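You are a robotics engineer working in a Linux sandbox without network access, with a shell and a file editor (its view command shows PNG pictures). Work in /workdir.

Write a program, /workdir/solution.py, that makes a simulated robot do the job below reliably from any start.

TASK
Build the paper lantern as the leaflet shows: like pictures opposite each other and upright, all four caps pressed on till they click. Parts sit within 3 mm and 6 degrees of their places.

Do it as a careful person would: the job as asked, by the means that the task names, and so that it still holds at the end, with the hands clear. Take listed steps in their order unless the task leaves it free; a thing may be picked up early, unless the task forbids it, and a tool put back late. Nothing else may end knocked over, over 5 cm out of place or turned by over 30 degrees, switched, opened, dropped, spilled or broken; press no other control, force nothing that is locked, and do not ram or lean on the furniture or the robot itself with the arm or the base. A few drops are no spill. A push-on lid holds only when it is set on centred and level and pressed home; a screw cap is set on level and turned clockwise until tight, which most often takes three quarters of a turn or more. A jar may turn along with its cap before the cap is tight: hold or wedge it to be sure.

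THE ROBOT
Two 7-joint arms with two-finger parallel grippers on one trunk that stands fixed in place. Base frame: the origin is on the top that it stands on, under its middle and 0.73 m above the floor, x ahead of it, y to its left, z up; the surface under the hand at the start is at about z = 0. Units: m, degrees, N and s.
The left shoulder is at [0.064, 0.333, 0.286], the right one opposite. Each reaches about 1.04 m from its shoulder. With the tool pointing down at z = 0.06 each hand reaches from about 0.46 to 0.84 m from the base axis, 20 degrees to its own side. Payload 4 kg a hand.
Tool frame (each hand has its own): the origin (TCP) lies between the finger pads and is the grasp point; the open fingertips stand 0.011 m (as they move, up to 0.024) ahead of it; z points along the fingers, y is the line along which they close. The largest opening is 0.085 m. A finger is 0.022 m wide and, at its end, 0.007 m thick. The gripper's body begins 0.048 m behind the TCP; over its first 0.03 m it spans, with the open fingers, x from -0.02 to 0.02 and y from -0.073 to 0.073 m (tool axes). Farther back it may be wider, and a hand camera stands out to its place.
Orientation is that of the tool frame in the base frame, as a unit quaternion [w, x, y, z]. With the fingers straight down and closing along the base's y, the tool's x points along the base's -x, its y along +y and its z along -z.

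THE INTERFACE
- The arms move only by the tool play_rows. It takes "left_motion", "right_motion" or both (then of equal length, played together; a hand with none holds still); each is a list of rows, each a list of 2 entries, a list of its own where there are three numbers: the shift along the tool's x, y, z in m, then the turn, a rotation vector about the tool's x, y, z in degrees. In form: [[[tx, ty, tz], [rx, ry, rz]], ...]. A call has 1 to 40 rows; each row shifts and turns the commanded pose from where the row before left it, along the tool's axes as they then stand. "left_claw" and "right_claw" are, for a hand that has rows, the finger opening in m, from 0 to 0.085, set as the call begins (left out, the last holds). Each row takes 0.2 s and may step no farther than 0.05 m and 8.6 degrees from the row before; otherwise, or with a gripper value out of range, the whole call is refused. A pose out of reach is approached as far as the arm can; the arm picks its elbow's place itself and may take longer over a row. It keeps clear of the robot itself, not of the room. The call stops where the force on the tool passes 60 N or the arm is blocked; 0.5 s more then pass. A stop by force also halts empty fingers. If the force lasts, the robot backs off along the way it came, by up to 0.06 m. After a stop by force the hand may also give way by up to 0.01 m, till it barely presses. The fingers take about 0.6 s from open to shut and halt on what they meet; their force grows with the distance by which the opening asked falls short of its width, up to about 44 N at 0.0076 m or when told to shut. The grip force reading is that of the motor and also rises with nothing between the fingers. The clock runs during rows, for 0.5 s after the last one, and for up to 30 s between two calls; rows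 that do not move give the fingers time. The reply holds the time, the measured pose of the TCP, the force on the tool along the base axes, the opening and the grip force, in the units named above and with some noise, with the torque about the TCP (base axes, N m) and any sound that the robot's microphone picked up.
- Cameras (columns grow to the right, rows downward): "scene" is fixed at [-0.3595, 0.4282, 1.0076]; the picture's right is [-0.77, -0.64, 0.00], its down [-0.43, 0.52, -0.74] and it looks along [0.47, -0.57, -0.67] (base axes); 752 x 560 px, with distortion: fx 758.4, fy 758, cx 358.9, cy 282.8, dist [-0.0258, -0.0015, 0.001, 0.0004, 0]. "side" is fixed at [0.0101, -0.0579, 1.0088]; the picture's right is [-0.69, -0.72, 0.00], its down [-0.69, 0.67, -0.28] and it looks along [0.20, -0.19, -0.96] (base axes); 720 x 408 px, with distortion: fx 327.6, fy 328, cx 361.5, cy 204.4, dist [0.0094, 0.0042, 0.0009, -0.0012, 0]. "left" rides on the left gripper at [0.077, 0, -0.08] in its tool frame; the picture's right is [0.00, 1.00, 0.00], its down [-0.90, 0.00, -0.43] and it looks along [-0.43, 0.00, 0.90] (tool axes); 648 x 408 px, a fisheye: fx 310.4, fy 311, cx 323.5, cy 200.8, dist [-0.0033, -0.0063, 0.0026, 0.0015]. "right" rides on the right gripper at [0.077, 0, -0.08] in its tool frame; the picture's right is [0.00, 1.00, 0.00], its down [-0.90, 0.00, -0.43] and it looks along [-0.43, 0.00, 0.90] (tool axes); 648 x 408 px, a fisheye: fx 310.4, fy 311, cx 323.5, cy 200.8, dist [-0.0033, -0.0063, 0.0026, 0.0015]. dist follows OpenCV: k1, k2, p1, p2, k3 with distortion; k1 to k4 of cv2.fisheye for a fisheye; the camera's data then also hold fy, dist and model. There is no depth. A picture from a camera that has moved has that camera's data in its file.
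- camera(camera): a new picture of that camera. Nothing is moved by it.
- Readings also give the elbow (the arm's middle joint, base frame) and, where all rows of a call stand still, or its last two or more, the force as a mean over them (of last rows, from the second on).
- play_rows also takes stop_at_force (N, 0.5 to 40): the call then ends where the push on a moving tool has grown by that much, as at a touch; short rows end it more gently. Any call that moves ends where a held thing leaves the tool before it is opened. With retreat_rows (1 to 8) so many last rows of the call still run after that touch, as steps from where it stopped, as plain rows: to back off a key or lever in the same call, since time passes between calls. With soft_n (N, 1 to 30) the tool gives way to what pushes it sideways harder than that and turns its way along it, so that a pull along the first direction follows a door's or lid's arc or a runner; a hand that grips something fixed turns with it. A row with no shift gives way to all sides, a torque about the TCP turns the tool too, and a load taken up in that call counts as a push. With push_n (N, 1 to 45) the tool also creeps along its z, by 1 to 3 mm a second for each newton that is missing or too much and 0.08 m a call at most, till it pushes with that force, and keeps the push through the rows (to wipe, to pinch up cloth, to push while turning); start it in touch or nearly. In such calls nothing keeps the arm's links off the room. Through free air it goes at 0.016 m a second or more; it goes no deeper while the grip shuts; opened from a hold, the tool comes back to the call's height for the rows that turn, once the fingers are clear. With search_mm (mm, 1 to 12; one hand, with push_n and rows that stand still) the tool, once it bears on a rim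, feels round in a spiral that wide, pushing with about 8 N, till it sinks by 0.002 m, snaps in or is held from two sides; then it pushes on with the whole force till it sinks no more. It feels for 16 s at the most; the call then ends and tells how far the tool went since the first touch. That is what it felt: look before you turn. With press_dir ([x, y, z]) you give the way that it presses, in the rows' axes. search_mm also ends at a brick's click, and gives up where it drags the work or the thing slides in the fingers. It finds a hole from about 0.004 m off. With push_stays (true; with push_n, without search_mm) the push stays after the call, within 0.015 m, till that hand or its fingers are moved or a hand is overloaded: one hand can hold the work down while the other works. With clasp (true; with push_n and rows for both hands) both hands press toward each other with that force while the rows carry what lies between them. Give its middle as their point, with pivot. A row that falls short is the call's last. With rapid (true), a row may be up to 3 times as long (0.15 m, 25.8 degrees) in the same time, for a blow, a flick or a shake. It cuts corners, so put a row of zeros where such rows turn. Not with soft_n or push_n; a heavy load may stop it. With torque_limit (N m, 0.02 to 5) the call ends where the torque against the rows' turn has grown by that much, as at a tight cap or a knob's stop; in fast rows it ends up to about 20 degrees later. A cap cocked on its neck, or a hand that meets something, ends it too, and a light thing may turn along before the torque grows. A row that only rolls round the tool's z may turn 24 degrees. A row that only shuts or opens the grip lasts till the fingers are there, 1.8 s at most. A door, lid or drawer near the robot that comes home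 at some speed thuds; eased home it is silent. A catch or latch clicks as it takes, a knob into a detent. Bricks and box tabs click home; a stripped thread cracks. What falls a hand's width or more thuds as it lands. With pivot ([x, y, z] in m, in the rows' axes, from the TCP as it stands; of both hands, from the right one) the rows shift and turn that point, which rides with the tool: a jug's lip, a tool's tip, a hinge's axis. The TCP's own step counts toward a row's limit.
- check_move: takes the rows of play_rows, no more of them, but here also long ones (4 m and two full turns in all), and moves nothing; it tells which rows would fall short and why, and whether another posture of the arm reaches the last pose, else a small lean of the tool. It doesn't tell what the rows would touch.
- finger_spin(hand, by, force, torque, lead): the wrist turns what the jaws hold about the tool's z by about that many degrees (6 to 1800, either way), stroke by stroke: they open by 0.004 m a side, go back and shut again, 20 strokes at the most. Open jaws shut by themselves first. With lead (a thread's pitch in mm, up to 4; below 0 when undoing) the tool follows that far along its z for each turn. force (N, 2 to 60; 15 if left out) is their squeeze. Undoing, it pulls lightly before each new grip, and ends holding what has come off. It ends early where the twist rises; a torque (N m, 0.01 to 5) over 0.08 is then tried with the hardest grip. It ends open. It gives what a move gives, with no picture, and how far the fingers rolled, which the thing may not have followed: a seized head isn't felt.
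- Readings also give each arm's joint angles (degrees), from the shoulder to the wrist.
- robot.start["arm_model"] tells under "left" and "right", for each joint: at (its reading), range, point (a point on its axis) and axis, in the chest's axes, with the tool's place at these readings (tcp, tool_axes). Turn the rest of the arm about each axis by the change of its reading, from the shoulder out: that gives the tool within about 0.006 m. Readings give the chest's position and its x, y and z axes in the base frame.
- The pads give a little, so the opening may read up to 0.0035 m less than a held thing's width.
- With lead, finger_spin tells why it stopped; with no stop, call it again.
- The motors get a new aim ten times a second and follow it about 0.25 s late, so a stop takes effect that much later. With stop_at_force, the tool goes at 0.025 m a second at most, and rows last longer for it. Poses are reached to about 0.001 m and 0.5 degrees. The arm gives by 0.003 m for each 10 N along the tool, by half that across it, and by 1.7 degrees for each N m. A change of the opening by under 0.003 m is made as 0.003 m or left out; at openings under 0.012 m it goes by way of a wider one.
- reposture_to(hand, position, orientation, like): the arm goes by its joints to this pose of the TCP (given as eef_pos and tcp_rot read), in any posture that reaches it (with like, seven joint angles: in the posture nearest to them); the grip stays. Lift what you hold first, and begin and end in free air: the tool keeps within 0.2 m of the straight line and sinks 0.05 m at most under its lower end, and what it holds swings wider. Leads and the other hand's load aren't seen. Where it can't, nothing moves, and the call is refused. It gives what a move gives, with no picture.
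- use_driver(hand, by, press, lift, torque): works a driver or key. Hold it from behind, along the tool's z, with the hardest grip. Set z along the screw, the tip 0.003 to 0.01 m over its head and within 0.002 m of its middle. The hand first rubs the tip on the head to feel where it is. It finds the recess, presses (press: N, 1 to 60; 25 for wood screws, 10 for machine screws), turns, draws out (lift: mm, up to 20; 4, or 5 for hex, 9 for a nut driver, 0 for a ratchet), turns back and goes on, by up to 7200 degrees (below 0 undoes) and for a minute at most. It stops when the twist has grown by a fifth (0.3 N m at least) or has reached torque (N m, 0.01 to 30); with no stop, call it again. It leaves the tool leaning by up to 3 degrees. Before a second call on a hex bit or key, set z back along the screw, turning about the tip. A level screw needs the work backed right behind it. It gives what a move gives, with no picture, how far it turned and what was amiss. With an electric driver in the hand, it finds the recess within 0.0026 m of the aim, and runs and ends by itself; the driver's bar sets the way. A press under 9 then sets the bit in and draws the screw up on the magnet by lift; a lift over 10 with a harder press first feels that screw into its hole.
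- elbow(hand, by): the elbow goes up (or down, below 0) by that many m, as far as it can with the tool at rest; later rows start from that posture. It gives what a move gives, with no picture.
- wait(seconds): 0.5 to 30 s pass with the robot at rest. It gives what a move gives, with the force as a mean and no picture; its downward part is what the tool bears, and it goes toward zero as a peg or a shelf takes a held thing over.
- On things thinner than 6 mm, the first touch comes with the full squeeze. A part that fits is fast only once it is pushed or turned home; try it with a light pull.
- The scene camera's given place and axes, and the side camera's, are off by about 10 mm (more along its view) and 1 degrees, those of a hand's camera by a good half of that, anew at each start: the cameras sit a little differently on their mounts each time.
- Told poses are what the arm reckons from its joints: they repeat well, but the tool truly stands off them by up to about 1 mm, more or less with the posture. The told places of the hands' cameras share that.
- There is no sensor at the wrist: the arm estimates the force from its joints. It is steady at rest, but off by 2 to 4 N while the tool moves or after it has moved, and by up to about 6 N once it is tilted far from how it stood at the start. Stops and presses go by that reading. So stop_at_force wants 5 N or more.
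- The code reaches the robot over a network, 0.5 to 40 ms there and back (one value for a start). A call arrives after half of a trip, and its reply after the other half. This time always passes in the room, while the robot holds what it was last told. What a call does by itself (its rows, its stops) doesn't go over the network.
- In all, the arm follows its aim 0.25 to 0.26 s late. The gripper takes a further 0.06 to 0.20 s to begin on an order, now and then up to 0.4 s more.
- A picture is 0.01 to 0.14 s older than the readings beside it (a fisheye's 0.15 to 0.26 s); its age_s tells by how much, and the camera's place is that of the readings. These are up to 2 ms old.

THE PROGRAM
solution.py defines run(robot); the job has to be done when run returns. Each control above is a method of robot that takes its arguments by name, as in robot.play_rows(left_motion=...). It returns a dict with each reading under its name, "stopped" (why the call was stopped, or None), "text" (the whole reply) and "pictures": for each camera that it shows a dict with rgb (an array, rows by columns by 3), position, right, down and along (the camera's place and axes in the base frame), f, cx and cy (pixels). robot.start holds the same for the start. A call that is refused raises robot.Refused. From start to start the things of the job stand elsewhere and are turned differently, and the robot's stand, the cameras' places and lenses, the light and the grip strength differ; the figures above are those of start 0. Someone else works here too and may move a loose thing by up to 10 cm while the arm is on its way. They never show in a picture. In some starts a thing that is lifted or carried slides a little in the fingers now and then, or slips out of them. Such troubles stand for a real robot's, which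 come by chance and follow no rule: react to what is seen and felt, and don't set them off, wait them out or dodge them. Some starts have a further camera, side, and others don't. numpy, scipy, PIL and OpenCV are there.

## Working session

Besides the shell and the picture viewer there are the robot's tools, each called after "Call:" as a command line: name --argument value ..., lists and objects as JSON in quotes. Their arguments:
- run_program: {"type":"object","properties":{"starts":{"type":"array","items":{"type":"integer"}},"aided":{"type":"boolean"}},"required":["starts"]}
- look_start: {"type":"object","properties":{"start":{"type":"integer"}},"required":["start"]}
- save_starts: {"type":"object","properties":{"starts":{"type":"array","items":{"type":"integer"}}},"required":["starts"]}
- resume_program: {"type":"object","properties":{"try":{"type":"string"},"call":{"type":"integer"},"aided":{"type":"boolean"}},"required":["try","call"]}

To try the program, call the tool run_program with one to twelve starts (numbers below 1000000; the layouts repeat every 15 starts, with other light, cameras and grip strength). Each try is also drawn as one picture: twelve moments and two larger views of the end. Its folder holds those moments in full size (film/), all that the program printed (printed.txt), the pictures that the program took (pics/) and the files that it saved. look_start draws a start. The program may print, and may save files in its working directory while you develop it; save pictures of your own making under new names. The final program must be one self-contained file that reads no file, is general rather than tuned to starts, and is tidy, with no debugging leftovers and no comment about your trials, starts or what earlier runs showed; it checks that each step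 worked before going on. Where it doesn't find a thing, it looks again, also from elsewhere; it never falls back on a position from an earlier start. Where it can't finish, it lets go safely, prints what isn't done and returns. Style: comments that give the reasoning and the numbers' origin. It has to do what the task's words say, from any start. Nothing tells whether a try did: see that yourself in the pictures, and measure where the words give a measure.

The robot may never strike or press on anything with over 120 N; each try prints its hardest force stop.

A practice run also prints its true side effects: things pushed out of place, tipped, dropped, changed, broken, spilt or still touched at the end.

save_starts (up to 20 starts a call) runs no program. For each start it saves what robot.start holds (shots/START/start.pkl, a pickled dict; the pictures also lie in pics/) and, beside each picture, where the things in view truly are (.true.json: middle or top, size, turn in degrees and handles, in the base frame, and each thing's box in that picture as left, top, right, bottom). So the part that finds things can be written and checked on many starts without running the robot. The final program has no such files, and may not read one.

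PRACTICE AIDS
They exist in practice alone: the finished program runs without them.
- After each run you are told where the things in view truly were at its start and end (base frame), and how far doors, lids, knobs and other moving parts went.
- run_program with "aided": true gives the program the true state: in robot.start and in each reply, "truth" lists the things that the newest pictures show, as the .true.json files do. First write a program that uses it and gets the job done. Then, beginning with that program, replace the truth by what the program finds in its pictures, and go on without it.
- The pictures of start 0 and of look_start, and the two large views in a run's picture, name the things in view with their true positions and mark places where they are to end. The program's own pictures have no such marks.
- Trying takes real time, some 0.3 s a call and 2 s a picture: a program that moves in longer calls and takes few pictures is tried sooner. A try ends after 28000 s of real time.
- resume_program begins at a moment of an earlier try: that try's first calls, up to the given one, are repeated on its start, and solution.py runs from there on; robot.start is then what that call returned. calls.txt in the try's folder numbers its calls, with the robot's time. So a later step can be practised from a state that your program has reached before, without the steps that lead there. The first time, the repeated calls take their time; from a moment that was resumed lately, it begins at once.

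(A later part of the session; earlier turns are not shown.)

```bash
cd /workdir && cat src/60_cell.py
```

```text
# ------------------------------------------------------------------------------- knowing the table

def modelled(kind, pose=np.eye(4)):
    """A thing at a pose; a rack comes with its four parts."""
    thing = Thing(kind, pose)
    return [thing] + [Thing(part, seat.pose, seat) for part, seats in thing.seats.items() for seat in seats
                      if kind != 'base']


def border_of(table, leaflet):
    """The space beyond the table's edges, up to the height of a railing. A hand may overhang an edge by 0.05 m.

    The edge that the leaflet faces is open, as that is where its reader would stand.
    """
    reach, front = table.solids[0].half[:2] + 0.05, yaw_of(leaflet.pose) - 90 - yaw_of(table.pose)
    return Thing('border', table.pose, solids=[block((1, 3, 0.2), (reach[n % 2] + 0.5, 0, 0), 'table', turn('z', yaw))
                                               for n, yaw in enumerate(QUARTERS) if abs(wrap(yaw - front)) > 45])


def stands_in(part, seat):
    """Whether a part sits right in a seat, judged at its middle."""
    middle = shift(*place_of(part.solids[0].frame) * (0, 0, 1))
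    offs = np.array([step_between(home @ middle, part.pose @ middle) for home in seat.pose @ twins_of(part)])
    return (np.abs(np.c_[offs[:, :3], np.degrees(offs[:, 3:])]) < LEEWAYS.get(part.kind, LEEWAY)).all(1).any()


def groove_signs(views, post, things):
    """For the post's faces toward +x, +y, -x and -y: how much darker the middle is, and how well seen."""
    sums, weights = np.zeros(4), np.zeros(4)
    heights = np.linspace(0.06, SHOULDER - 0.006, 14)
    for view, (number, yaw) in itertools.product(views, enumerate(QUARTERS)):
        face = post.pose @ turn('z', yaw)
        toward = carry(inverse(face), [view.eye])[0]
        facing = toward[0] / np.hypot(*toward[:2])
        points = carry(face, [(0.01, y, z) for z in heights for y in (-0.0066, 0, 0.0066)])
        seen = view.sees(points, things).reshape(-1, 3).all(1)
        if facing > 0.4 and toward[0] > 0.035 and seen.sum() > 2:
            light = np.log(sample(view.image, view.pixels(points).reshape(-1, 3, 2)).mean(-1)[seen])
            weight = facing ** 2 * seen.sum() * toward[0] / length(toward - (0, 0, 0.1)) ** 2
            sums[number] += weight * np.median(light[:, ::2].min(1) - light[:, 1])
            weights[number] += weight
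    return sums / np.maximum(weights, 1e-9), weights


def picture_on(views, panel, things):
    """Which picture a panel shows, or None if too little of it is in sight."""
    paper = np.array([(x, 0, z) for x in np.linspace(-0.036, 0.036, 13) for z in np.linspace(0.03, 0.115, 15)])
    counts = {'toadstool': 0.0, 'fir': 0.0}
    for view in views:
        toward = unit(carry(inverse(panel.pose), [view.eye])[0] - (0, 0, 0.07))
        points = carry(panel.pose, paper + (0, 0.0025 * np.sign(toward[1]), 0))
        pixels = view.pixels(points[view.sees(points, things)])[None]
        if abs(toward[1]) > 0.15 and pixels.size:
            for name in counts:
                counts[name] += sample(view.colour(name), pixels).sum()
    best = max(counts, key=counts.get)
    return best if counts[best] > 6 and counts[best] > 0.8 * sum(counts.values()) else None


class Cell:
    """The robot and what it knows of the table."""

    def __init__(self, robot):
        self.robot, self.readings = robot, robot.start
        self.hands = [Hand(self, side) for side in ('left', 'right')]
        self.things = []
        self.lost = []          # groups of things that are not where they were
        self.fences = {}        # round lost hosts, which are in the way still
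        self.doubted = None     # a place that has to be looked at before going on
        self.table = None
        self.border = []        # round the table: what stands beyond it is not known
        self.spots = []         # places of the table that were seen bare
        self.clicks = 0         # how many have been heard

    def call(self, control, **arguments):
        try:
            self.readings = getattr(self.robot, control)(**arguments)
        except self.robot.Refused as refusal:
            raise OutOfReach(f'{control} was refused: {refusal}') from None
        self.clicks += any(line.startswith('heard') and ('snap' in line or 'click' in line)
                           for line in self.readings['text'].splitlines())
        return self.readings

    def all(self, kind):
        return [thing for thing in self.things if thing.kind == kind]

    @property
    def base(self):
        return self.all('base')[0]

    def family(self, host):
        """A thing and the parts that stand in it."""
        return [host] + [thing for thing in self.things if thing.host is host]

    def lose(self, thing):
        """Takes a thing, with what stands in it, out of the model until it is found again."""
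        group, thing.seat, thing.strayed = self.family(thing), None, True
        self.things = [other for other in self.things if other not in group]
        self.lost.append(group)
        if thing.seats:         # it may have been moved by 0.1 m
            top = max(carry(member.pose, member.skin())[:, 2].max() for member in group)
            drum = lathe([(thing.radius + 0.1, 0), (thing.radius + 0.1, top)], (0, 0, 0), 'table')
            self.fences[thing] = Thing('fence', thing.pose, solids=[drum])

    def seat_of(self, part):
        """The seat that a part stands in; where it stands askew, one that only tells how far to lift it."""
        for seat in (seat for host in self.things for seat in host.seats.get(part.kind, ())):
            x, y, z = part.place - place_of(seat.pose)
            if np.hypot(x, y) < 0.015 and stands_in(part, seat):
                return seat
            if np.hypot(x, y) < 0.008 and -0.005 < z < seat.entry and part.pose[2, 2] > 0.9:
                return Seat(seat.host, inverse(seat.host.pose) @ part.pose, seat.entry)
        return None

    def take_seat(self, part):
        """Notes what a part stands in. A seat in the lantern has so little play that it gives the pose."""
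        part.seat = self.seat_of(part)
        if part.seat in self.base.seats.get(part.kind, ()):
            part.pose = min(part.seat.pose @ twins_of(part), key=lambda pose: apart(pose, part.pose)[1])

    def has_room(self, thing):
        """Whether a thing can be where it is thought to be: in a seat, or for the most part outside of all others."""
        inside = [solid.holds(carry(inverse(other.pose) @ thing.pose, thing.core()))
                  for other, solid in pieces_of(self.things) if other is not thing]
        return not inside or np.any(inside, 0).mean() < 0.2 or self.seat_of(thing) is not None

    def stands_out(self, views, group):
        """Whether a find has room and an outline of its own; else it may be a piece of something of its colour."""
        things = [thing for thing in self.things if thing not in group] + group
        return self.has_room(group[0]) and sum(len(outline(view, group, things)[0]) for view in views) > 4 * FEW

    def spare_seats(self, part):
        """Where a part can be set down outside the lantern: in its rack, or on the table."""
        others, handling = [thing for thing in self.things if thing is not part], HANDLING[part.kind]
        for rack in self.all(part.kind + ' rack'):
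            for seat in rack.seats[part.kind]:
                if all(length(thing.place - place_of(seat.pose)) > 0.01 for thing in self.things):
                    yield from (Seat(rack, seat.local @ turn('z', yaw), seat.entry)
                                for yaw in (QUARTERS if part.kind == 'post' else [0]))
        for rest in handling.rests:
            rest = max(rest @ turn('z', QUARTERS), key=lambda pose: pose[2, :3] @ part.pose[2, :3])
            rest = shift(z=rest[2, 3]) @ part.laid_flat(rest)
            rest[:2, 3] -= carry(rest, part.core()).mean(0)[:2]
            skin, taken = carry(rest, part.skin(0.03)), []
            for spot in self.spots:
                if len(taken) < 8 and all(length(spot - other) > 0.1 for other in taken):
                    poses = [on_table(*spot, yaw) for yaw in (range(0, 360, 45) if rest[2, 2] < 0.5 else [0])]
                    poses = [pose for pose in poses if gaps_to(others, carry(pose, skin), 0, table=False).min() > 0.03]
                    taken += [spot] * bool(poses)
                    yield from (Seat(None, pose @ rest, 0.004) for pose in poses)

    def look_round(self, place, distance, bearings, slant=40):
        """Pictures of a place from several sides, by the free hand that has it best within reach."""
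        hands = sorted(self.hands, key=lambda hand: abs(length((place - hand.arm.foot)[:2]) - 0.42)
                       + (hand.held is not None))
        views = (next(filter(None, (hand.view_of(place, distance, slant, bearing) for hand in hands)), None)
                 for bearing in bearings)
        return list(filter(None, views))

    # ------------------------------------------------------------------------------ first look

    def sweep(self, radius, swings):
        """Overhead pictures round the foot of each arm; the long side of a picture lies outward."""
        views = []
        for hand in self.hands:
            for swing in swings:
                try:
                    hand.go(shift(*hand.arm.foot) @ turn('z', swing * hand.outward) @ shift(radius, 0, 0.43)
                            @ turn('z', 90) @ DOWN @ turn('y', 20), FULLY_OPEN if hand.held is None else None)
                except OutOfReach:
                    continue
                views.append(hand.steady_look())
        return [view for view in views if view.useful]

    def search(self, kind, count, views, rough=False):
        """Adds up to count things of a kind to the model: the likeliest whose outlines are there.

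        In a rough search the cameras are too far off for outlines, so colour alone counts.
        """
        found, cell = [], 0.012 if kind == 'leaflet' or rough else 0.006 if kind in PERIODS else 0.004
        for pose, score in Map(views, self.things, (0.3, 0), 0.9, cell).candidates(modelled(kind), 2 * count + 1):
            group = modelled(kind, pose)
            if rough:
                found.append((score * filling(views, group, self.things + group)[0], group))
            elif score > 0.5:
                agrees = best_fit(views, group, self.things + group, [(pose, FLAT, 10)])
                if agrees > (0.25 if kind == 'leaflet' else 0.4) and self.stands_out(views, group):
                    found.append((score ** 2 * agrees, group))
        for _, group in sorted(found, key=lambda entry: -entry[0]):
            if count and all(length(group[0].place - thing.place) > 0.018 for thing in self.all(kind)):
                self.things += group
                count -= 1

    def large_things(self):
        return [Guess(self.family(thing)) for thing in self.things if thing.kind in PERIODS]

    def level_cameras(self, views):
        """A first calibration: the pictures of the large things have to agree with each other."""
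        for kind in PERIODS:
            self.search(kind, 1, views, rough=True)
        for reach in (24, 12):
            fit(views, self.large_things(), self.things, reach, self.hands)
        self.things = []

    def survey(self):
        """Finds everything. Large things come first: they calibrate the cameras for the small ones."""
        for hand in self.hands:
            hand.rise()
        for hand in sorted(self.hands, key=lambda hand: -hand.tool[1, 3] * hand.outward):
            hand.park()
        views = []
        for sweep in SWEEPS:
            views += self.sweep(*sweep)
            if self.hands[0].doubt > 0.005:
                self.things = []
                self.level_cameras(views)
            for kind in PERIODS:
                if not self.all(kind):
                    self.search(kind, 1, views)
            if self.all('base'):
                if self.hands[0].doubt > 0.005:
                    self.calibrate(views)
                for kind in KIT:
                    if len(self.all(kind)) < KIT[kind]:
                        self.search(kind, KIT[kind] - len(self.all(kind)), views)
            missing = [kind for kind, count in KIT.items() if len(self.all(kind)) < count]
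            if not missing:
                self.table = Map(views, self.things, (0.3, 0), 1.1, 0.01).table()
                self.border = [border_of(self.table, *self.all('leaflet'))]
                self.spots = Map(views, [], (0.4, 0), 0.6, 0.02).bare_spots()
                return
        raise Stuck('not found: ' + ', '.join(missing))

    def calibrate(self, overview):
        """Finds how the cameras really sit on the hands.

        Rolling the wrist swings a mount's error round while the things stay put, which tells the
        two apart; two distances tell a shift of the camera from a tilt.
        """
        fit(overview, self.large_things(), self.things, 10, self.hands)
        flat = [Guess([thing]) for thing in self.all('base') + self.all('crown')]
        for hand in self.hands[::-1]:
            target = self.base.place + (0, 0, BASE_TOP)
            views = [hand.view_of(target, distance, roll=roll) for distance, roll in
                     ((0.27, 130), (0.13, 135), (0.13, 45), (0.13, -45), (0.13, -135), (0.27, -50))]
            overview += filter(None, views)
            for reach in (12, 5):
                fit([view for view in overview if view.hand is hand], flat, self.things, reach, [hand])
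            hand.doubt = 0.003
        fit(overview, self.large_things(), self.things, 8)

    def inspect(self, kind):
        """Looks at a rack from its sides until all of its parts are known."""
        rack, views = self.all(kind + ' rack')[0], []
        for side in (45, 225, 135, 315, 0, 180) if kind == 'post' else (90, 270, 60, 240, 120, 300):
            views += self.look_round(rack.place + (0, 0, 0.11), 0.14, [yaw_of(rack.pose) + side], 45)
            if not self.verify(views, rack):
                self.review(rack.place)
                views = []
            if len(views) > 1:
                fit(views, [Guess([rack])] + [Guess([part], PLAY[kind], part.pose) for part in self.all(kind)],
                    self.things)
                unread = [part for part in self.all(kind) if not self.read(views, part)]
                pictures = [part.picture for part in self.all(kind) if part not in unread]
                if kind == 'panel' and len(unread) == 1 and len(set(pictures)) == 2:
                    unread.pop().picture = min(pictures, key=pictures.count)        # there are two of each
                if not unread:
                    return
        raise Stuck(f'could not tell the {kind}s apart')

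    def read(self, views, part):
        """Reads which way round a post stands, or what a panel shows. Tells whether that is certain."""
        if part.kind == 'post':
            signs, weights = groove_signs(views, part, self.things)
            votes = np.clip(signs / GROOVE_DARK - 1, -1, 1) * weights / (weights + 5)
            scores = votes + np.roll(votes, -1)
            certain = np.diff(np.sort(scores))[-1] > 0.5
            part.pose = part.pose @ turn('z', 90 * scores.argmax() * certain)
            return certain
        if part.kind == 'panel':
            picture = picture_on(views, part, self.things)
            part.picture = picture or part.picture
            return picture is not None
        return True

    # ----------------------------------------------------------------------------- second looks

    def verify(self, views, thing):
        """Corrects a thing by pictures, and tells whether it is still there; if not, it is lost.

        What the pictures show too little of is left as it is. A dark part on the dark crown or base
        has little outline to agree with.
        """
        group, before = self.family(thing), thing.pose
        if filling(views, group, self.things)[1] < SPECK:
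            return True
        if thing.host is None:
            there = best_fit(views, group, self.things, [(before, STEADY, 5), (before, FLAT, 12)]) > 0.4
        else:
            ways = self.ways_home(thing, before) if thing.host is self.base else [(before, PLAY[thing.kind], 4)]
            score = best_fit(views, group, self.things, ways + [(before, ASKEW, 10)], before, bonus=0.2)
            there = score > (0.5 if thing.tone == 'pale' else 0.3)
            if thing.kind == 'post' and not thing.built_in:
                self.read(views, thing)
            self.take_seat(thing)
        if not there:
            self.lose(thing)
        return there

    def review(self, place):
        """Looks again at the loose things round a place, and finds those that are lost.

        What has fallen is sought first, as it may cover things that are still in their places.
        What is built in counts as loose until panels hold the posts and hide the candle.
        """
        views = self.look_round(place * (1, 1, 0) + (0, 0, 0.05), 0.22, (180, 60, 300))
        walled = any(panel.built_in for panel in self.all('panel'))
        loose = [thing for thing in self.things if (thing.kind in HANDLING or thing.seats)
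                 and not (thing.built_in and walled) and all(thing is not hand.held for hand in self.hands)
                 and length((thing.place - place)[:2]) < 0.25]
        self.find_lost(views, [])
        for thing in sorted(loose, key=lambda thing: thing.host is not None):
            if thing in self.things:
                self.verify(views, thing)
        self.find_lost(views, SWEEPS)
        if self.lost:
            raise Stuck(f'a {self.lost[0][0].kind} is nowhere to be seen')
        self.doubted = None

    def find_lost(self, views, sweeps):
        for group in sorted(self.lost, key=lambda group: -group[0].radius):
            if self.find(group, views, sweeps):
                self.lost.remove(group)
                self.fences.pop(group[0], None)

    def find(self, group, views, sweeps):
        """Looks for a lost thing, round its last place and then in sweeps all over; tells whether it was found.

        Only when a clear find cannot be had will a poorer one do.
        """
        thing, last = group[0], group[0].pose
        for sweep, least in zip((None, *sweeps), (0.6, 0.6, 0.52, 0.45)):
            views = views + self.sweep(*sweep) if sweep else views
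            masked = [other for other in self.things
                      if other.tone == thing.tone or other.kind == 'leaflet' or thing.seats]
            area = Map(views, masked, *(((0.3, 0), 0.9, 0.006) if sweep else (place_of(last), 0.3, 0.004)), self.table)
            if thing.seats:
                move_group(group, on_table(0, 0, yaw_of(last) - PERIODS[thing.kind] / 2))
                poses = [pose @ thing.pose for pose, _ in area.candidates(group, 3)]
            else:
                poses = [pose for pose, _, _ in self.ways_home(thing, last)]
                poses += area.landings(thing, self.things, 0.06 if sweep else 0.22)
                if thing.kind == 'cap' and not sweep:
                    poses.append(self.on_crown(views, thing))
            self.things += group
            found = False
            try:
                tried = [(self.try_at(views, group, pose), thing.pose) for pose in poses]
                for score, pose in sorted(tried, key=lambda pair: -pair[0]):
                    move_group(group, pose)
                    if found := score > 0.25 and self.has_room(thing) and self.confirm(group, least):
                        return True
            finally:
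                if not found:
                    self.things = [other for other in self.things if other not in group]
                    move_group(group, last)
        return False

    def ways_home(self, part, pose):
        """Ways to fit a part had it dropped from a pose straight into a free seat."""
        return [(min(seat.pose @ turn('z', QUARTERS), key=lambda home: apart(home, pose)[1]),
                 SNUG if host is self.base else PLAY[part.kind], 4)
                for host in self.things for seat in host.seats.get(part.kind, ())
                if length((seat.pose - pose)[:2, 3]) < 0.015
                and all(other.seat is not seat for other in self.things if other is not part)]

    def on_crown(self, views, cap):
        """The likeliest pose of a cap had it fallen onto the crown, where its colour does not give it away."""
        poses = self.all('crown')[0].pose @ on_bars(*np.arange(-0.06, 0.06, 0.01)) @ shift(z=CROWN_THICK / 2)
        ways = [(pose, FLAT, 6) for pose in poses
                if all(length(place_of(pose) - other.place) > 0.025 for other in self.all('cap'))]
        best_fit(views, [cap], self.things + [cap], ways, bonus=0)
        return cap.pose

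    def try_at(self, views, group, pose):
        """Fits a thing near a pose, in each attitude that it could be mistaken in, and gives its agreement.

        It lies flat on the table or, a cap, on the crown. Any other pose has to agree better: a little
        if a known thing props it or it rocks on its dome, much if not.
        """
        thing, others, results = group[0], [other for other in self.things if other not in group], []
        middle = shift(*place_of(thing.solids[0].frame))
        about = shift(*place_of(pose @ middle)) if thing.kind == 'cap' else pose @ middle
        if thing.kind in ('crown', 'panel') and pose[2, 2] < 0:     # either way up, these have the same outline
            about = about @ turn('y', 180)
        ground = (CROWN_SEAT + CROWN_THICK) * (thing.kind == 'cap' and pose[2, 3] > CROWN_SEAT)
        for start in about @ np.array(ATTITUDES.get(thing.kind, [np.eye(4)])) @ inverse(middle):
            flat = shift(z=ground) @ thing.laid_flat(start)
            results.append((best_fit(views, group, self.things, [(flat, FLAT, 12)]), thing.pose))
            if not thing.seats and results[-1][0] < 0.8:
                score = best_fit(views, group, self.things, [(start, FREE, 12)])
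                propped = gaps_to(others, carry(thing.pose, thing.skin(0.008)), 0, table=False).min() < 0.004
                rocks = thing.kind == 'cap' and thing.pose[2, 2] < -0.25 and thing.lowest < ground + 0.002
                if thing.lowest > -0.002:
                    results.append((score - (0.05 if propped or rocks else 0.2), thing.pose))
        score, pose = max(results, key=lambda result: result[0])
        if ways := self.ways_home(thing, pose):
            seated = best_fit(views, group, self.things, ways, pose)
            if seated > score - 0.15:       # a seat draws in what falls close to it
                return seated
        move_group(group, pose)
        return score

    def confirm(self, group, least):
        """Takes close pictures of a thing that seems to be found, and tells whether it is that thing."""
        thing = group[0]
        across = np.degrees(np.arctan2(thing.pose[1, 2], thing.pose[0, 2])) + 90
        distance = 0.28 if thing.seats else 0.11 if thing.kind == 'cap' else 0.15
        views = self.look_round(thing.middle, distance, across + np.array(QUARTERS))
        if self.try_at(views, group, thing.pose) < least or not self.stands_out(views, group):
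            return False
        for bearing in (45, 225, 135, 315):
            if not self.read(views, thing):
                views += self.look_round(thing.middle, 0.12, [across + bearing], 55)
        self.take_seat(thing)
        return True


END_FOR_END = [np.eye(4), turn('x', 180)]
ATTITUDES = {'post': END_FOR_END, 'candle': END_FOR_END,        # a cap is nearly a ball to the cameras
             'cap': END_FOR_END + [turn('z', yaw + tilt) @ turn('x', tilt)
                                   for tilt, step in ((90, 45), (118, 45), (150, 90)) for yaw in range(0, 360, step)]}
KIT = {'leaflet': 1, 'panel rack': 1, 'post rack': 1, 'base': 1, 'crown': 1, 'candle': 1, 'cap': 4}
SWEEPS = [(0.36, (-62, -20, 25, 70)), (0.5, (-40, 0, 45, 90)), (0.27, (-70, -35, 5, 50, 110))]     # radius, swings
SNUG = (0.0007, 0.0007, 0.0003, 0.5, 0.5, 0.7)      # the play of a part in the lantern
ASKEW = (0.002, 0.002, 0.006, 3, 3, 3)      # a part that did not go home
# How far a part may seem to be off in its seat. A cap stands 2 mm proud until it is pressed. A panel's
# foot lies in shade, which blurs its height and its lean; between two posts it can only be in their grooves.
LEEWAY = (0.003, 0.003, 0.003, 5, 5, 5)
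LEEWAYS = {'cap': (0.003, 0.003, 0.006, 5, 5, 5), 'panel': (0.004, 0.004, 0.008, 10, 5, 5)}
GROOVE_DARK = 0.4       # about half of what a groove is darker than the wood beside it, as a logarithm
PLAY = {'post': (0.001, 0.001, 0, 0.7, 0.7, 2), 'panel': (0.002, 0.001, 0, 2, 0, 0.7)}      # in their racks
```

```bash
cd /workdir && cat src/70_job.py
```

```text
# --------------------------------------------------------------------------------------- building

# The leaflet's steps: the kind of part, its picture, and which of the base's seats for that kind it takes.
STEPS = [('candle', None, [0]), ('post', None, [0, 1, 2, 3]), ('panel', 'toadstool', [0, 2]), ('panel', 'fir', [1, 3]),
         ('crown', None, [0]), ('cap', None, [0, 1, 2, 3])]
# How a part may be off between the pads, which leave it free in their own plane only.
IN_HAND = (0.0007, 0.0003, 0.001, 0.3, 1.2, 0)
TURNED = (0.001, 0.0003, 0.0005, 0.3, 4, 0)         # its height is known by touch
SLID = (0.004, 0.0003, 0.006, 0.3, 6, 0)
# Where a part is tried in turn, along the tool's x and y. The second try is set on the rim on purpose: that
# tells how far the part has slid. The camera judges x less well, as it looks at the part from that side.
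RETRIES = [(0, 0), (0, 0.007), (0, 0), (0.0015, 0), (-0.0015, 0), (0, 0.0012), (0, -0.0012), (0.003, 0), (-0.003, 0)]
PATIENCE = 30       # mishaps after which the job is given up


class Builder:
    def __init__(self, cell):
        self.cell, self.base = cell, cell.base
        self.clicked = []           # caps that were heard to click
        self.silent = []            # caps, once for each press that gave no click
        self.move = None            # the move under way
        self.aim = None             # the tool pose that it is making for
        self.refused_by = []        # hosts that the part in hand would not go into
        self.misses = 0             # how often in a row a part seemed to be out of its place
        self.missed = []            # parts in the lantern, once for each time that they were gone for in vain

    def build(self):
        for _ in range(PATIENCE):
            try:
                self.recover()
                while self.undone():
                    self.advance()
                return self.check_lantern()
            except Trouble as trouble:
                print('Going on after this:', trouble)
                self.note(trouble)
        raise Stuck('too many things went wrong')

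    def undone(self):
        """The steps that are not done, each as a name, its loose parts and its free seats."""
        taken, steps = [thing.seat for thing in self.cell.things], []
        for kind, picture, numbers in STEPS:
            seats = [self.base.seats[kind][number] for number in numbers]
            parts = [part for part in self.cell.all(kind) if part.picture == picture]
            placed = [part for part in parts if part.seat in seats]
            if kind == 'cap' and (unpressed := [cap for cap in placed if not cap.built_in]):
                steps.append(('press the caps', unpressed, []))
            if len(placed) < len(seats):
                steps.append((' '.join(filter(None, ('put in', str(len(seats) - len(placed)), picture, kind))),
                              [part for part in parts if part not in placed],
                              [seat for seat in seats if seat not in taken]))
        return steps

    def advance(self):
        _, parts, seats = self.undone()[0]
        if not parts:
            raise Stuck('a part is missing')
        if not seats:
            return self.press(parts[0])
        for part in self.cell.family(self.base)[1:]:
            part.built_in |= part.kind != 'cap' and part.seat in self.base.seats[part.kind]
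        move = self.move = self.choose(parts, seats)
        if move.hand.held is None:
            self.fetch(move)
        self.deliver(move)
        self.move = None
        self.check_part(move)

    # ------------------------------------------------------------------------------ choosing

    def choose(self, parts, seats):
        """The next move. A part that has strayed or sits askew comes first, as it may be in the way of the rest."""
        cell = self.cell
        held = [[hand.held] for hand in cell.hands if hand.held is not None]
        first = [part for part in parts if part.host is self.base or part.strayed]
        for some in held or [[part] for part in first] + [[part for part in parts if part not in first]]:
            if some and some[0].host is self.base and self.missed.count(some[0]) > 2:
                self.leave(some[0], seats)
            if some and (move := self.plan(some, seats, some[0] in parts)):
                return move
        part = (held or [first or parts])[0][0]
        if self.refused_by or any(hand.barred for hand in cell.hands):
            for failures in (self.refused_by, *(hand.barred for hand in cell.hands)):
                failures.clear()
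            raise Trouble(f'every way with the {part.kind} has failed once')
        if part.host is self.base:
            self.leave(part, seats)
        if not part.strayed:
            part.strayed = True
            raise Trouble(f'none of the usual grips serves for the {part.kind}')
        if part.host is None and not held and self.shove(part):
            cell.lose(part)
            raise Trouble(f'the {part.kind} lay awkwardly and had to be pushed aside')
        raise Stuck(f'neither arm can bring the {part.kind} to its place')

    def leave(self, part, seats):
        """Gives up on a part that seems askew in the lantern; the last check tells whether it really is."""
        part.seat = min(seats, key=lambda seat: length(place_of(seat.pose) - part.place))
        raise Trouble(f'the {part.kind} cannot be gripped again and stays as it is')

    def plan(self, parts, seats, wanted):
        """A move straight into the lantern if there is one, else to where the part can be gripped anew."""
        move = best_move(self.cell.hands, parts, seats) if wanted and self.base not in self.refused_by else None
        for further in (1, 2) if wanted else (0,):
            move = move or next(filter(None, (self.way_down(part, seats, further) for part in parts)), None)
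        return move

    def way_down(self, part, seats=(), further=0, upright=False):
        """The best move that sets a part down outside the lantern, or None.

        If further is given, so many more moves at most have to bring it on to one of the seats. A
        post that lies awkwardly needs two: it is laid where it can be stood up in its rack.
        """
        spare = [seat for seat in self.cell.spare_seats(part) if seat.host not in self.refused_by
                 and (seat.pose[2, 2] > 0.9 or not upright)]
        moves = filter(None, (next(moves, None) for moves in offers_for(self.cell.hands, part, spare)))
        moves = sorted(moves, key=lambda move: move.cost + 90 * (move.goal[2, 2] < 0.9)
                       + 150 * length(place_of(move.goal) - part.place))
        return next((move for move in moves
                     if (not further or self.leads_on(move, seats, further)) and move.path() is not None), None)

    def leads_on(self, move, seats, further):
        """Whether a part could go on to one of the seats from where a move leaves it."""
        cell, things, there = self.cell, self.cell.things, Thing(move.thing.kind, move.landing, move.seat)
        cell.things, there.strayed = [there if thing is move.thing else thing for thing in things], move.thing.strayed
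        onward = (self.way_down(there, seats, further - 1, upright=True) if further > 1
                  else best_move(cell.hands, [there], seats))
        cell.things = things
        return onward is not None

    # ----------------------------------------------------------------------------- one part

    def shove(self, part):
        """Pushes a part to where the hands have more room, and tells whether there was a way to do so."""
        for push, hand in itertools.product(pushes_for(self.cell.hands, part, self.cell.table), self.cell.hands):
            for over, behind, *_, end, risen in ways_to_push(hand, part, push)[:4]:
                try:
                    hand.go(over, 0)
                except OutOfReach:
                    continue
                if hand.can_follow([behind, end, risen]):
                    self.cell.doubted = part.place
                    if not hand.feel(behind, 8):
                        hand.feel(end, 10)
                    hand.straight(shift(z=0.05) @ hand.tool, 0.015)
                    return True
        return False

    def fetch(self, move):
        cell, hand, thing, handling = self.cell, move.hand, move.thing, HANDLING[move.thing.kind]
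        self.aim = thing.pose @ move.grip
        hand.go(self.aim @ shift(z=-handling.standoff), opening_for(thing))
        views, group = [hand.steady_look()], cell.family(thing.host or thing)
        score = best_fit(views, group, cell.things, [(group[0].pose, STEADY, 5), (group[0].pose, FLAT, 12)])
        if thing.host:
            ways = [(thing.pose, PLAY.get(thing.kind, SNUG), 5)]
            score = min(score, best_fit(views, [thing], cell.things, ways, thing.pose) + 0.15)
        # A poor picture must not outweigh a second look for ever.
        if score < 0.5 / (1 + 0.5 * self.misses) and filling(views, group, cell.things)[1] > SPECK:
            self.misses += 1
            if thing.strayed and thing.host is None:        # it may lie in another attitude than was thought
                cell.lose(thing)
            raise Trouble(f'the {thing.kind} is not where it was')
        self.misses, self.aim = 0, thing.pose @ move.grip
        pick, rise = self.aim, lift_height(thing)
        if not hand.can_follow([pick, shift(z=rise) @ pick]):
            raise OutOfReach(f'the {hand.side} arm cannot take the {thing.kind} that way')
        path = move.path()
        if path is None or not hand.can_follow([pick, *thinned(np.vstack(path)), move.goal @ move.grip]):
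            self.aim = move.goal @ move.grip
            raise OutOfReach(f'the {hand.side} arm cannot bring the {thing.kind} to its place that way')
        hand.settle(pick @ shift(z=-handling.standoff + 0.015))
        if hand.feel(pick, 8):
            hand.barred.append(pick)
            raise Trouble(f'the fingers met something on their way to the {thing.kind}')
        hand.settle(pick)
        hand.grasp(thing, move.grip)
        hand.straight(shift(z=rise) @ hand.tool, 0.015)
        self.look_at_held(hand)

    def look_at_held(self, hand, host=None, touched=False):
        """Corrects how the held part sits in the fingers and, in the same picture, where its host stands.

        The camera sees the plane of the pads edge-on, so a slide and a turn look much alike. They
        are told apart only once the part has touched down, and given a free rein only then, or
        when the picture does not fit at all.
        """
        cell, thing, views = self.cell, hand.held, [hand.steady_look()]
        pads = hand.tool @ shift(z=0.011)
        frame = pads @ turn('y', np.degrees(np.arctan2(pads[2, 0], pads[2, 2])))
        turns = pads @ turn('y', (-5, 5, -12, 12, -25, 25, -45, 45)) @ inverse(pads)
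        if touched:
            ways = [(slide @ thing.pose, TURNED, 12) for slide in (np.eye(4), *turns[:4])]
        else:
            ways = [(thing.pose, IN_HAND, 6)]
            ways += [(slide @ thing.pose, SLID, 12) for slide in (*turns[2:], shift(z=-0.005), shift(z=-0.014))]
        best_fit(views, [thing], cell.things, ways[:1] if thing.kind == 'cap' else ways, frame,
                 *((0.05, 0.9) if touched else (0.25, 0.5)))
        hand.grip = inverse(thing.pose) @ hand.tool
        if host is not None:
            ways = [(host.pose, (0.001, 0.001, 0, 0, 0, 0.5), 6), (host.pose, FLAT, 12)]
            group = cell.family(host)
            if filling(views, group, cell.things)[1] > SPECK and best_fit(
                    views, group, cell.things, ways, bonus=0.25) < 0.35 / (1 + self.misses):
                self.misses += 1
                raise Trouble(f'the {host.kind} is not where it was')

    def deliver(self, move):
        hand, thing, handling = move.hand, move.thing, HANDLING[move.thing.kind]
        self.aim, clicks = move.goal @ hand.grip, self.cell.clicks
        self.check_hold(move)
        hand.go(shift(z=move.seat.entry + handling.hover) @ self.aim)
        self.check_hold(move)
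        self.put_in(move)
        hand.held, thing.pose, thing.seat = None, move.landing, move.seat
        self.refused_by, self.misses = [], 0
        hand.set_fingers(handling.width + 0.014)
        hand.straight(hand.tool @ shift(z=-handling.standoff), 0.02)
        if thing.kind == 'cap' and thing.host is self.base and self.cell.clicks > clicks:
            self.clicked.append(thing)

    def check_hold(self, move):
        """Fingers that have closed further hold a cap by its dome, where it tilts: it has to be gripped anew."""
        if move.thing.kind == 'cap' and move.seat.host and move.hand.reading('opening') < move.hand.gripped - 0.0008:
            self.refused_by.append(move.seat.host)
            raise Trouble('the cap has slid in the fingers')

    def put_in(self, move):
        """Lowers the held part into its seat until it touches. One that stops early is lifted and tried again.

        A cap is let go just above the bead of its pin, and pressed afterwards. A panel that catches by
        one corner turns in the fingers from about 6 N on and would prise the posts apart, so it creeps in.
        """
        hand, thing, seat, handling = move.hand, move.thing, move.seat, HANDLING[move.thing.kind]
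        end = 0.003 if thing.kind == 'cap' and seat.host is self.base else (move.landing - move.goal)[2, 3] - 0.004
        for attempt, offset in enumerate(RETRIES):
            if attempt != 1:
                self.look_at_held(hand, seat.host, attempt > 1)
            home = shift(*hand.tool[:2, :2] @ offset) @ move.goal @ hand.grip
            hand.settle(shift(z=seat.entry + handling.hover) @ home)
            stopped = handling.sag > 0.01 and hand.feel(shift(z=seat.entry + 0.011) @ home, 8)
            if not stopped:
                hand.settle(shift(z=seat.entry + 0.011) @ home)
                stopped = thing.kind == 'panel' and hand.creep(shift(z=seat.entry - 0.007) @ home, 3 + 0.5 * attempt)
            if not stopped:
                hand.feel(shift(z=end) @ home, handling.push)
            height = thing.place[2] - move.goal[2, 3]
            if seat.host is None or height < min(0.7 * seat.entry, handling.hover):
                return
            if height > seat.entry - 0.005:         # it stands on the rim, which tells how far it has slid
                end -= max(0, height - seat.entry) * (end < 0)
                thing.pose = shift(z=seat.entry - height) @ thing.pose
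                hand.grip, height = inverse(thing.pose) @ hand.tool, seat.entry
            hand.straight(shift(z=seat.entry + handling.hover - height) @ hand.tool, 0.015)
        self.refused_by.append(seat.host)
        raise Trouble(f'the {thing.kind} does not go into the {seat.host.kind}')

    def press(self, cap):
        """Presses a cap home with the shut fingertips: in a grip it would ride up between the pads.

        A cap clicks at 14 to 21 N and sinks by 1.3 mm as it does. The arm gives about 0.6 mm for each newton.
        """
        cell, top = self.cell, cap.place + (0, 0, CAP_HEIGHT)
        hands = sorted(cell.hands, key=lambda hand: length(place_of(hand.tool) - top))
        hand = next((hand for hand in hands if hand.aim_at(top, fingertips(0) + 0.025, 0)), None)
        if hand is None:
            raise Stuck('neither arm can press a cap')
        tool = hand.tool
        edge = np.clip(-0.05 * tool[2, :2], -0.007, 0.007)      # a leaning hand presses with its lower edge
        tool[:3, 3] = top - tool[:3, :3] @ (*edge, fingertips(0))
        hand.play([STILL] * 3, 0)
        hand.settle(shift(z=0.016) @ tool)
        clicks, sunk = cell.clicks, 0
        hand.feel(shift(z=0.005) @ tool, 8)
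        hand.play([STILL] * 3)
        at_rest = hand.reading('contact_force')[2]
        while sunk < 0.04 and hand.tool[2, 3] > tool[2, 3] - 0.006:
            aim = tool.copy()
            aim[2, 3], sunk = hand.tool[2, 3] - 0.003, sunk + 0.003
            hand.play(rows_through([hand.tool, aim]) + [STILL] * 2)
            if cell.clicks > clicks and cap not in self.clicked:
                self.clicked.append(cap)
            if hand.reading('contact_force')[2] - at_rest > (24 if cap in self.clicked else 38):
                break
        bare = hand.tool[2, 3] < tool[2, 3] - 0.006
        hand.straight(shift(z=sunk + 0.03) @ hand.tool, 0.015)
        self.silent += [cap] * (cap not in self.clicked)
        cap.built_in = cap in self.clicked or self.silent.count(cap) > 2
        if not cap.built_in:
            cell.doubted = cap.place
            if bare:
                cell.lose(cap)
            raise Trouble('the fingers met no cap' if bare else 'a cap did not click')

    # ------------------------------------------------------------------------------- checks

    def check_part(self, move):
        """Looks at a part that was let go, from above and from its outer side."""
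        cell, thing, views = self.cell, move.thing, [move.hand.steady_look()]
        cell.doubted = thing.place
        if thing.kind == 'cap' and thing.host is None:      # let go from over the table, it may roll or tip
            cell.lose(thing)
            return cell.review(thing.place)
        if thing.host is self.base:
            x, y, _ = thing.middle - self.base.place
            outward = np.degrees(np.arctan2(y, x)) if np.hypot(x, y) > 0.02 else 180
            views += filter(None, [move.hand.view_of(thing.middle, 0.15, 45, outward)])
        checked = [thing.host] * (thing.host is not None) + [thing] * (thing not in self.clicked)
        if not all(cell.verify(views, each) for each in checked):
            raise Trouble(f'the {thing.kind} is not where it was put')
        if move.seat.host is self.base and thing.seat is not move.seat:
            raise Trouble(f'the {thing.kind} does not sit right')
        cell.doubted = None

    def check_lantern(self):
        """Looks at the finished lantern from two corners, and gives what is amiss."""
        cell = self.cell
        views = cell.look_round(self.base.place + (0, 0, 0.1), 0.17, yaw_of(self.base.pose) + np.array([45, 225]), 55)
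        amiss = ['a cap was not heard to click' for cap in cell.all('cap') if cap not in self.clicked]
        for part in cell.family(self.base):
            filled, pixels = filling(views, [part], cell.things)
            if pixels > SPECK and filled < 0.4 and part.kind != 'candle':     # the candle stands in the shade
                amiss.append(f'a {part.kind} does not show in its place')
            if part.host is self.base and not stands_in(part, part.seat):
                amiss.append(f'a {part.kind} sits askew')
            if part.kind == 'panel' and picture_on(views, part, cell.things) not in (None, part.picture):
                amiss.append(f'the picture opposite a {part.picture} is not the same')
        return amiss

    # ------------------------------------------------------------------------------ mishaps

    def note(self, trouble):
        """Learns from a move that failed: a pose is not tried again, or its place is looked at."""
        if self.move is not None and isinstance(trouble, OutOfReach):
            self.move.hand.barred.append(self.aim)
        elif self.move is not None:
            self.cell.doubted = self.move.thing.middle
            self.missed += [self.move.thing] * (self.move.thing.host is self.base)

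    def recover(self):
        """Takes the hand out of the work the way that it came in, and brings the model up to date."""
        cell, move, self.move = self.cell, self.move, None
        if move is not None:
            hand, handling = move.hand, HANDLING[move.thing.kind]
            if hand.held is None:
                hand.set_fingers(max(hand.reading('opening'), handling.width + 0.014))
            ways_out = [hand.tool @ shift(z=-0.06)] * (hand.held is None) + [shift(z=0.03) @ hand.tool]
            free = hand.room().allows(np.array(ways_out), hand.tool_balls(), 0)
            if free.any():
                hand.straight(ways_out[free.argmax()], 0.015)
        if cell.doubted is not None or cell.lost:
            cell.review(cell.lost[0][0].place if cell.doubted is None else cell.doubted)

    def put_away(self):
        """Sets down what is still in a hand: in a spare place, or else wherever it touches first."""
        for hand in self.cell.hands:
            try:
                self.refused_by = []
                if hand.held is not None and (move := self.way_down(hand.held)):
                    self.deliver(move)
            except Trouble as trouble:
                print('While setting a part down:', trouble)
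            if hand.held is not None:
                hand.held = None
                hand.feel(shift(z=-hand.tool[2, 3]) @ hand.tool, 8)
                hand.set_fingers(hand.reading('opening') + 0.014)
                hand.straight(hand.tool @ shift(z=-0.06))


def run(robot):
    cell, builder = Cell(robot), None
    try:
        cell.survey()
        cell.inspect('post')
        cell.inspect('panel')
        builder = Builder(cell)
        amiss = builder.build()
        print('Not done: ' + ', '.join(amiss) if amiss else 'The lantern is built.')
    except (Trouble, Stuck) as reason:
        print('Cannot finish:', reason)
        print('Not done:', ', '.join(step[0] for step in builder.undone()) if builder else 'all steps')
    try:
        if builder:
            builder.put_away()
        for hand in cell.hands:
            hand.park()
    except Trouble as trouble:
        print('The hands could not be taken clear:', trouble)
```

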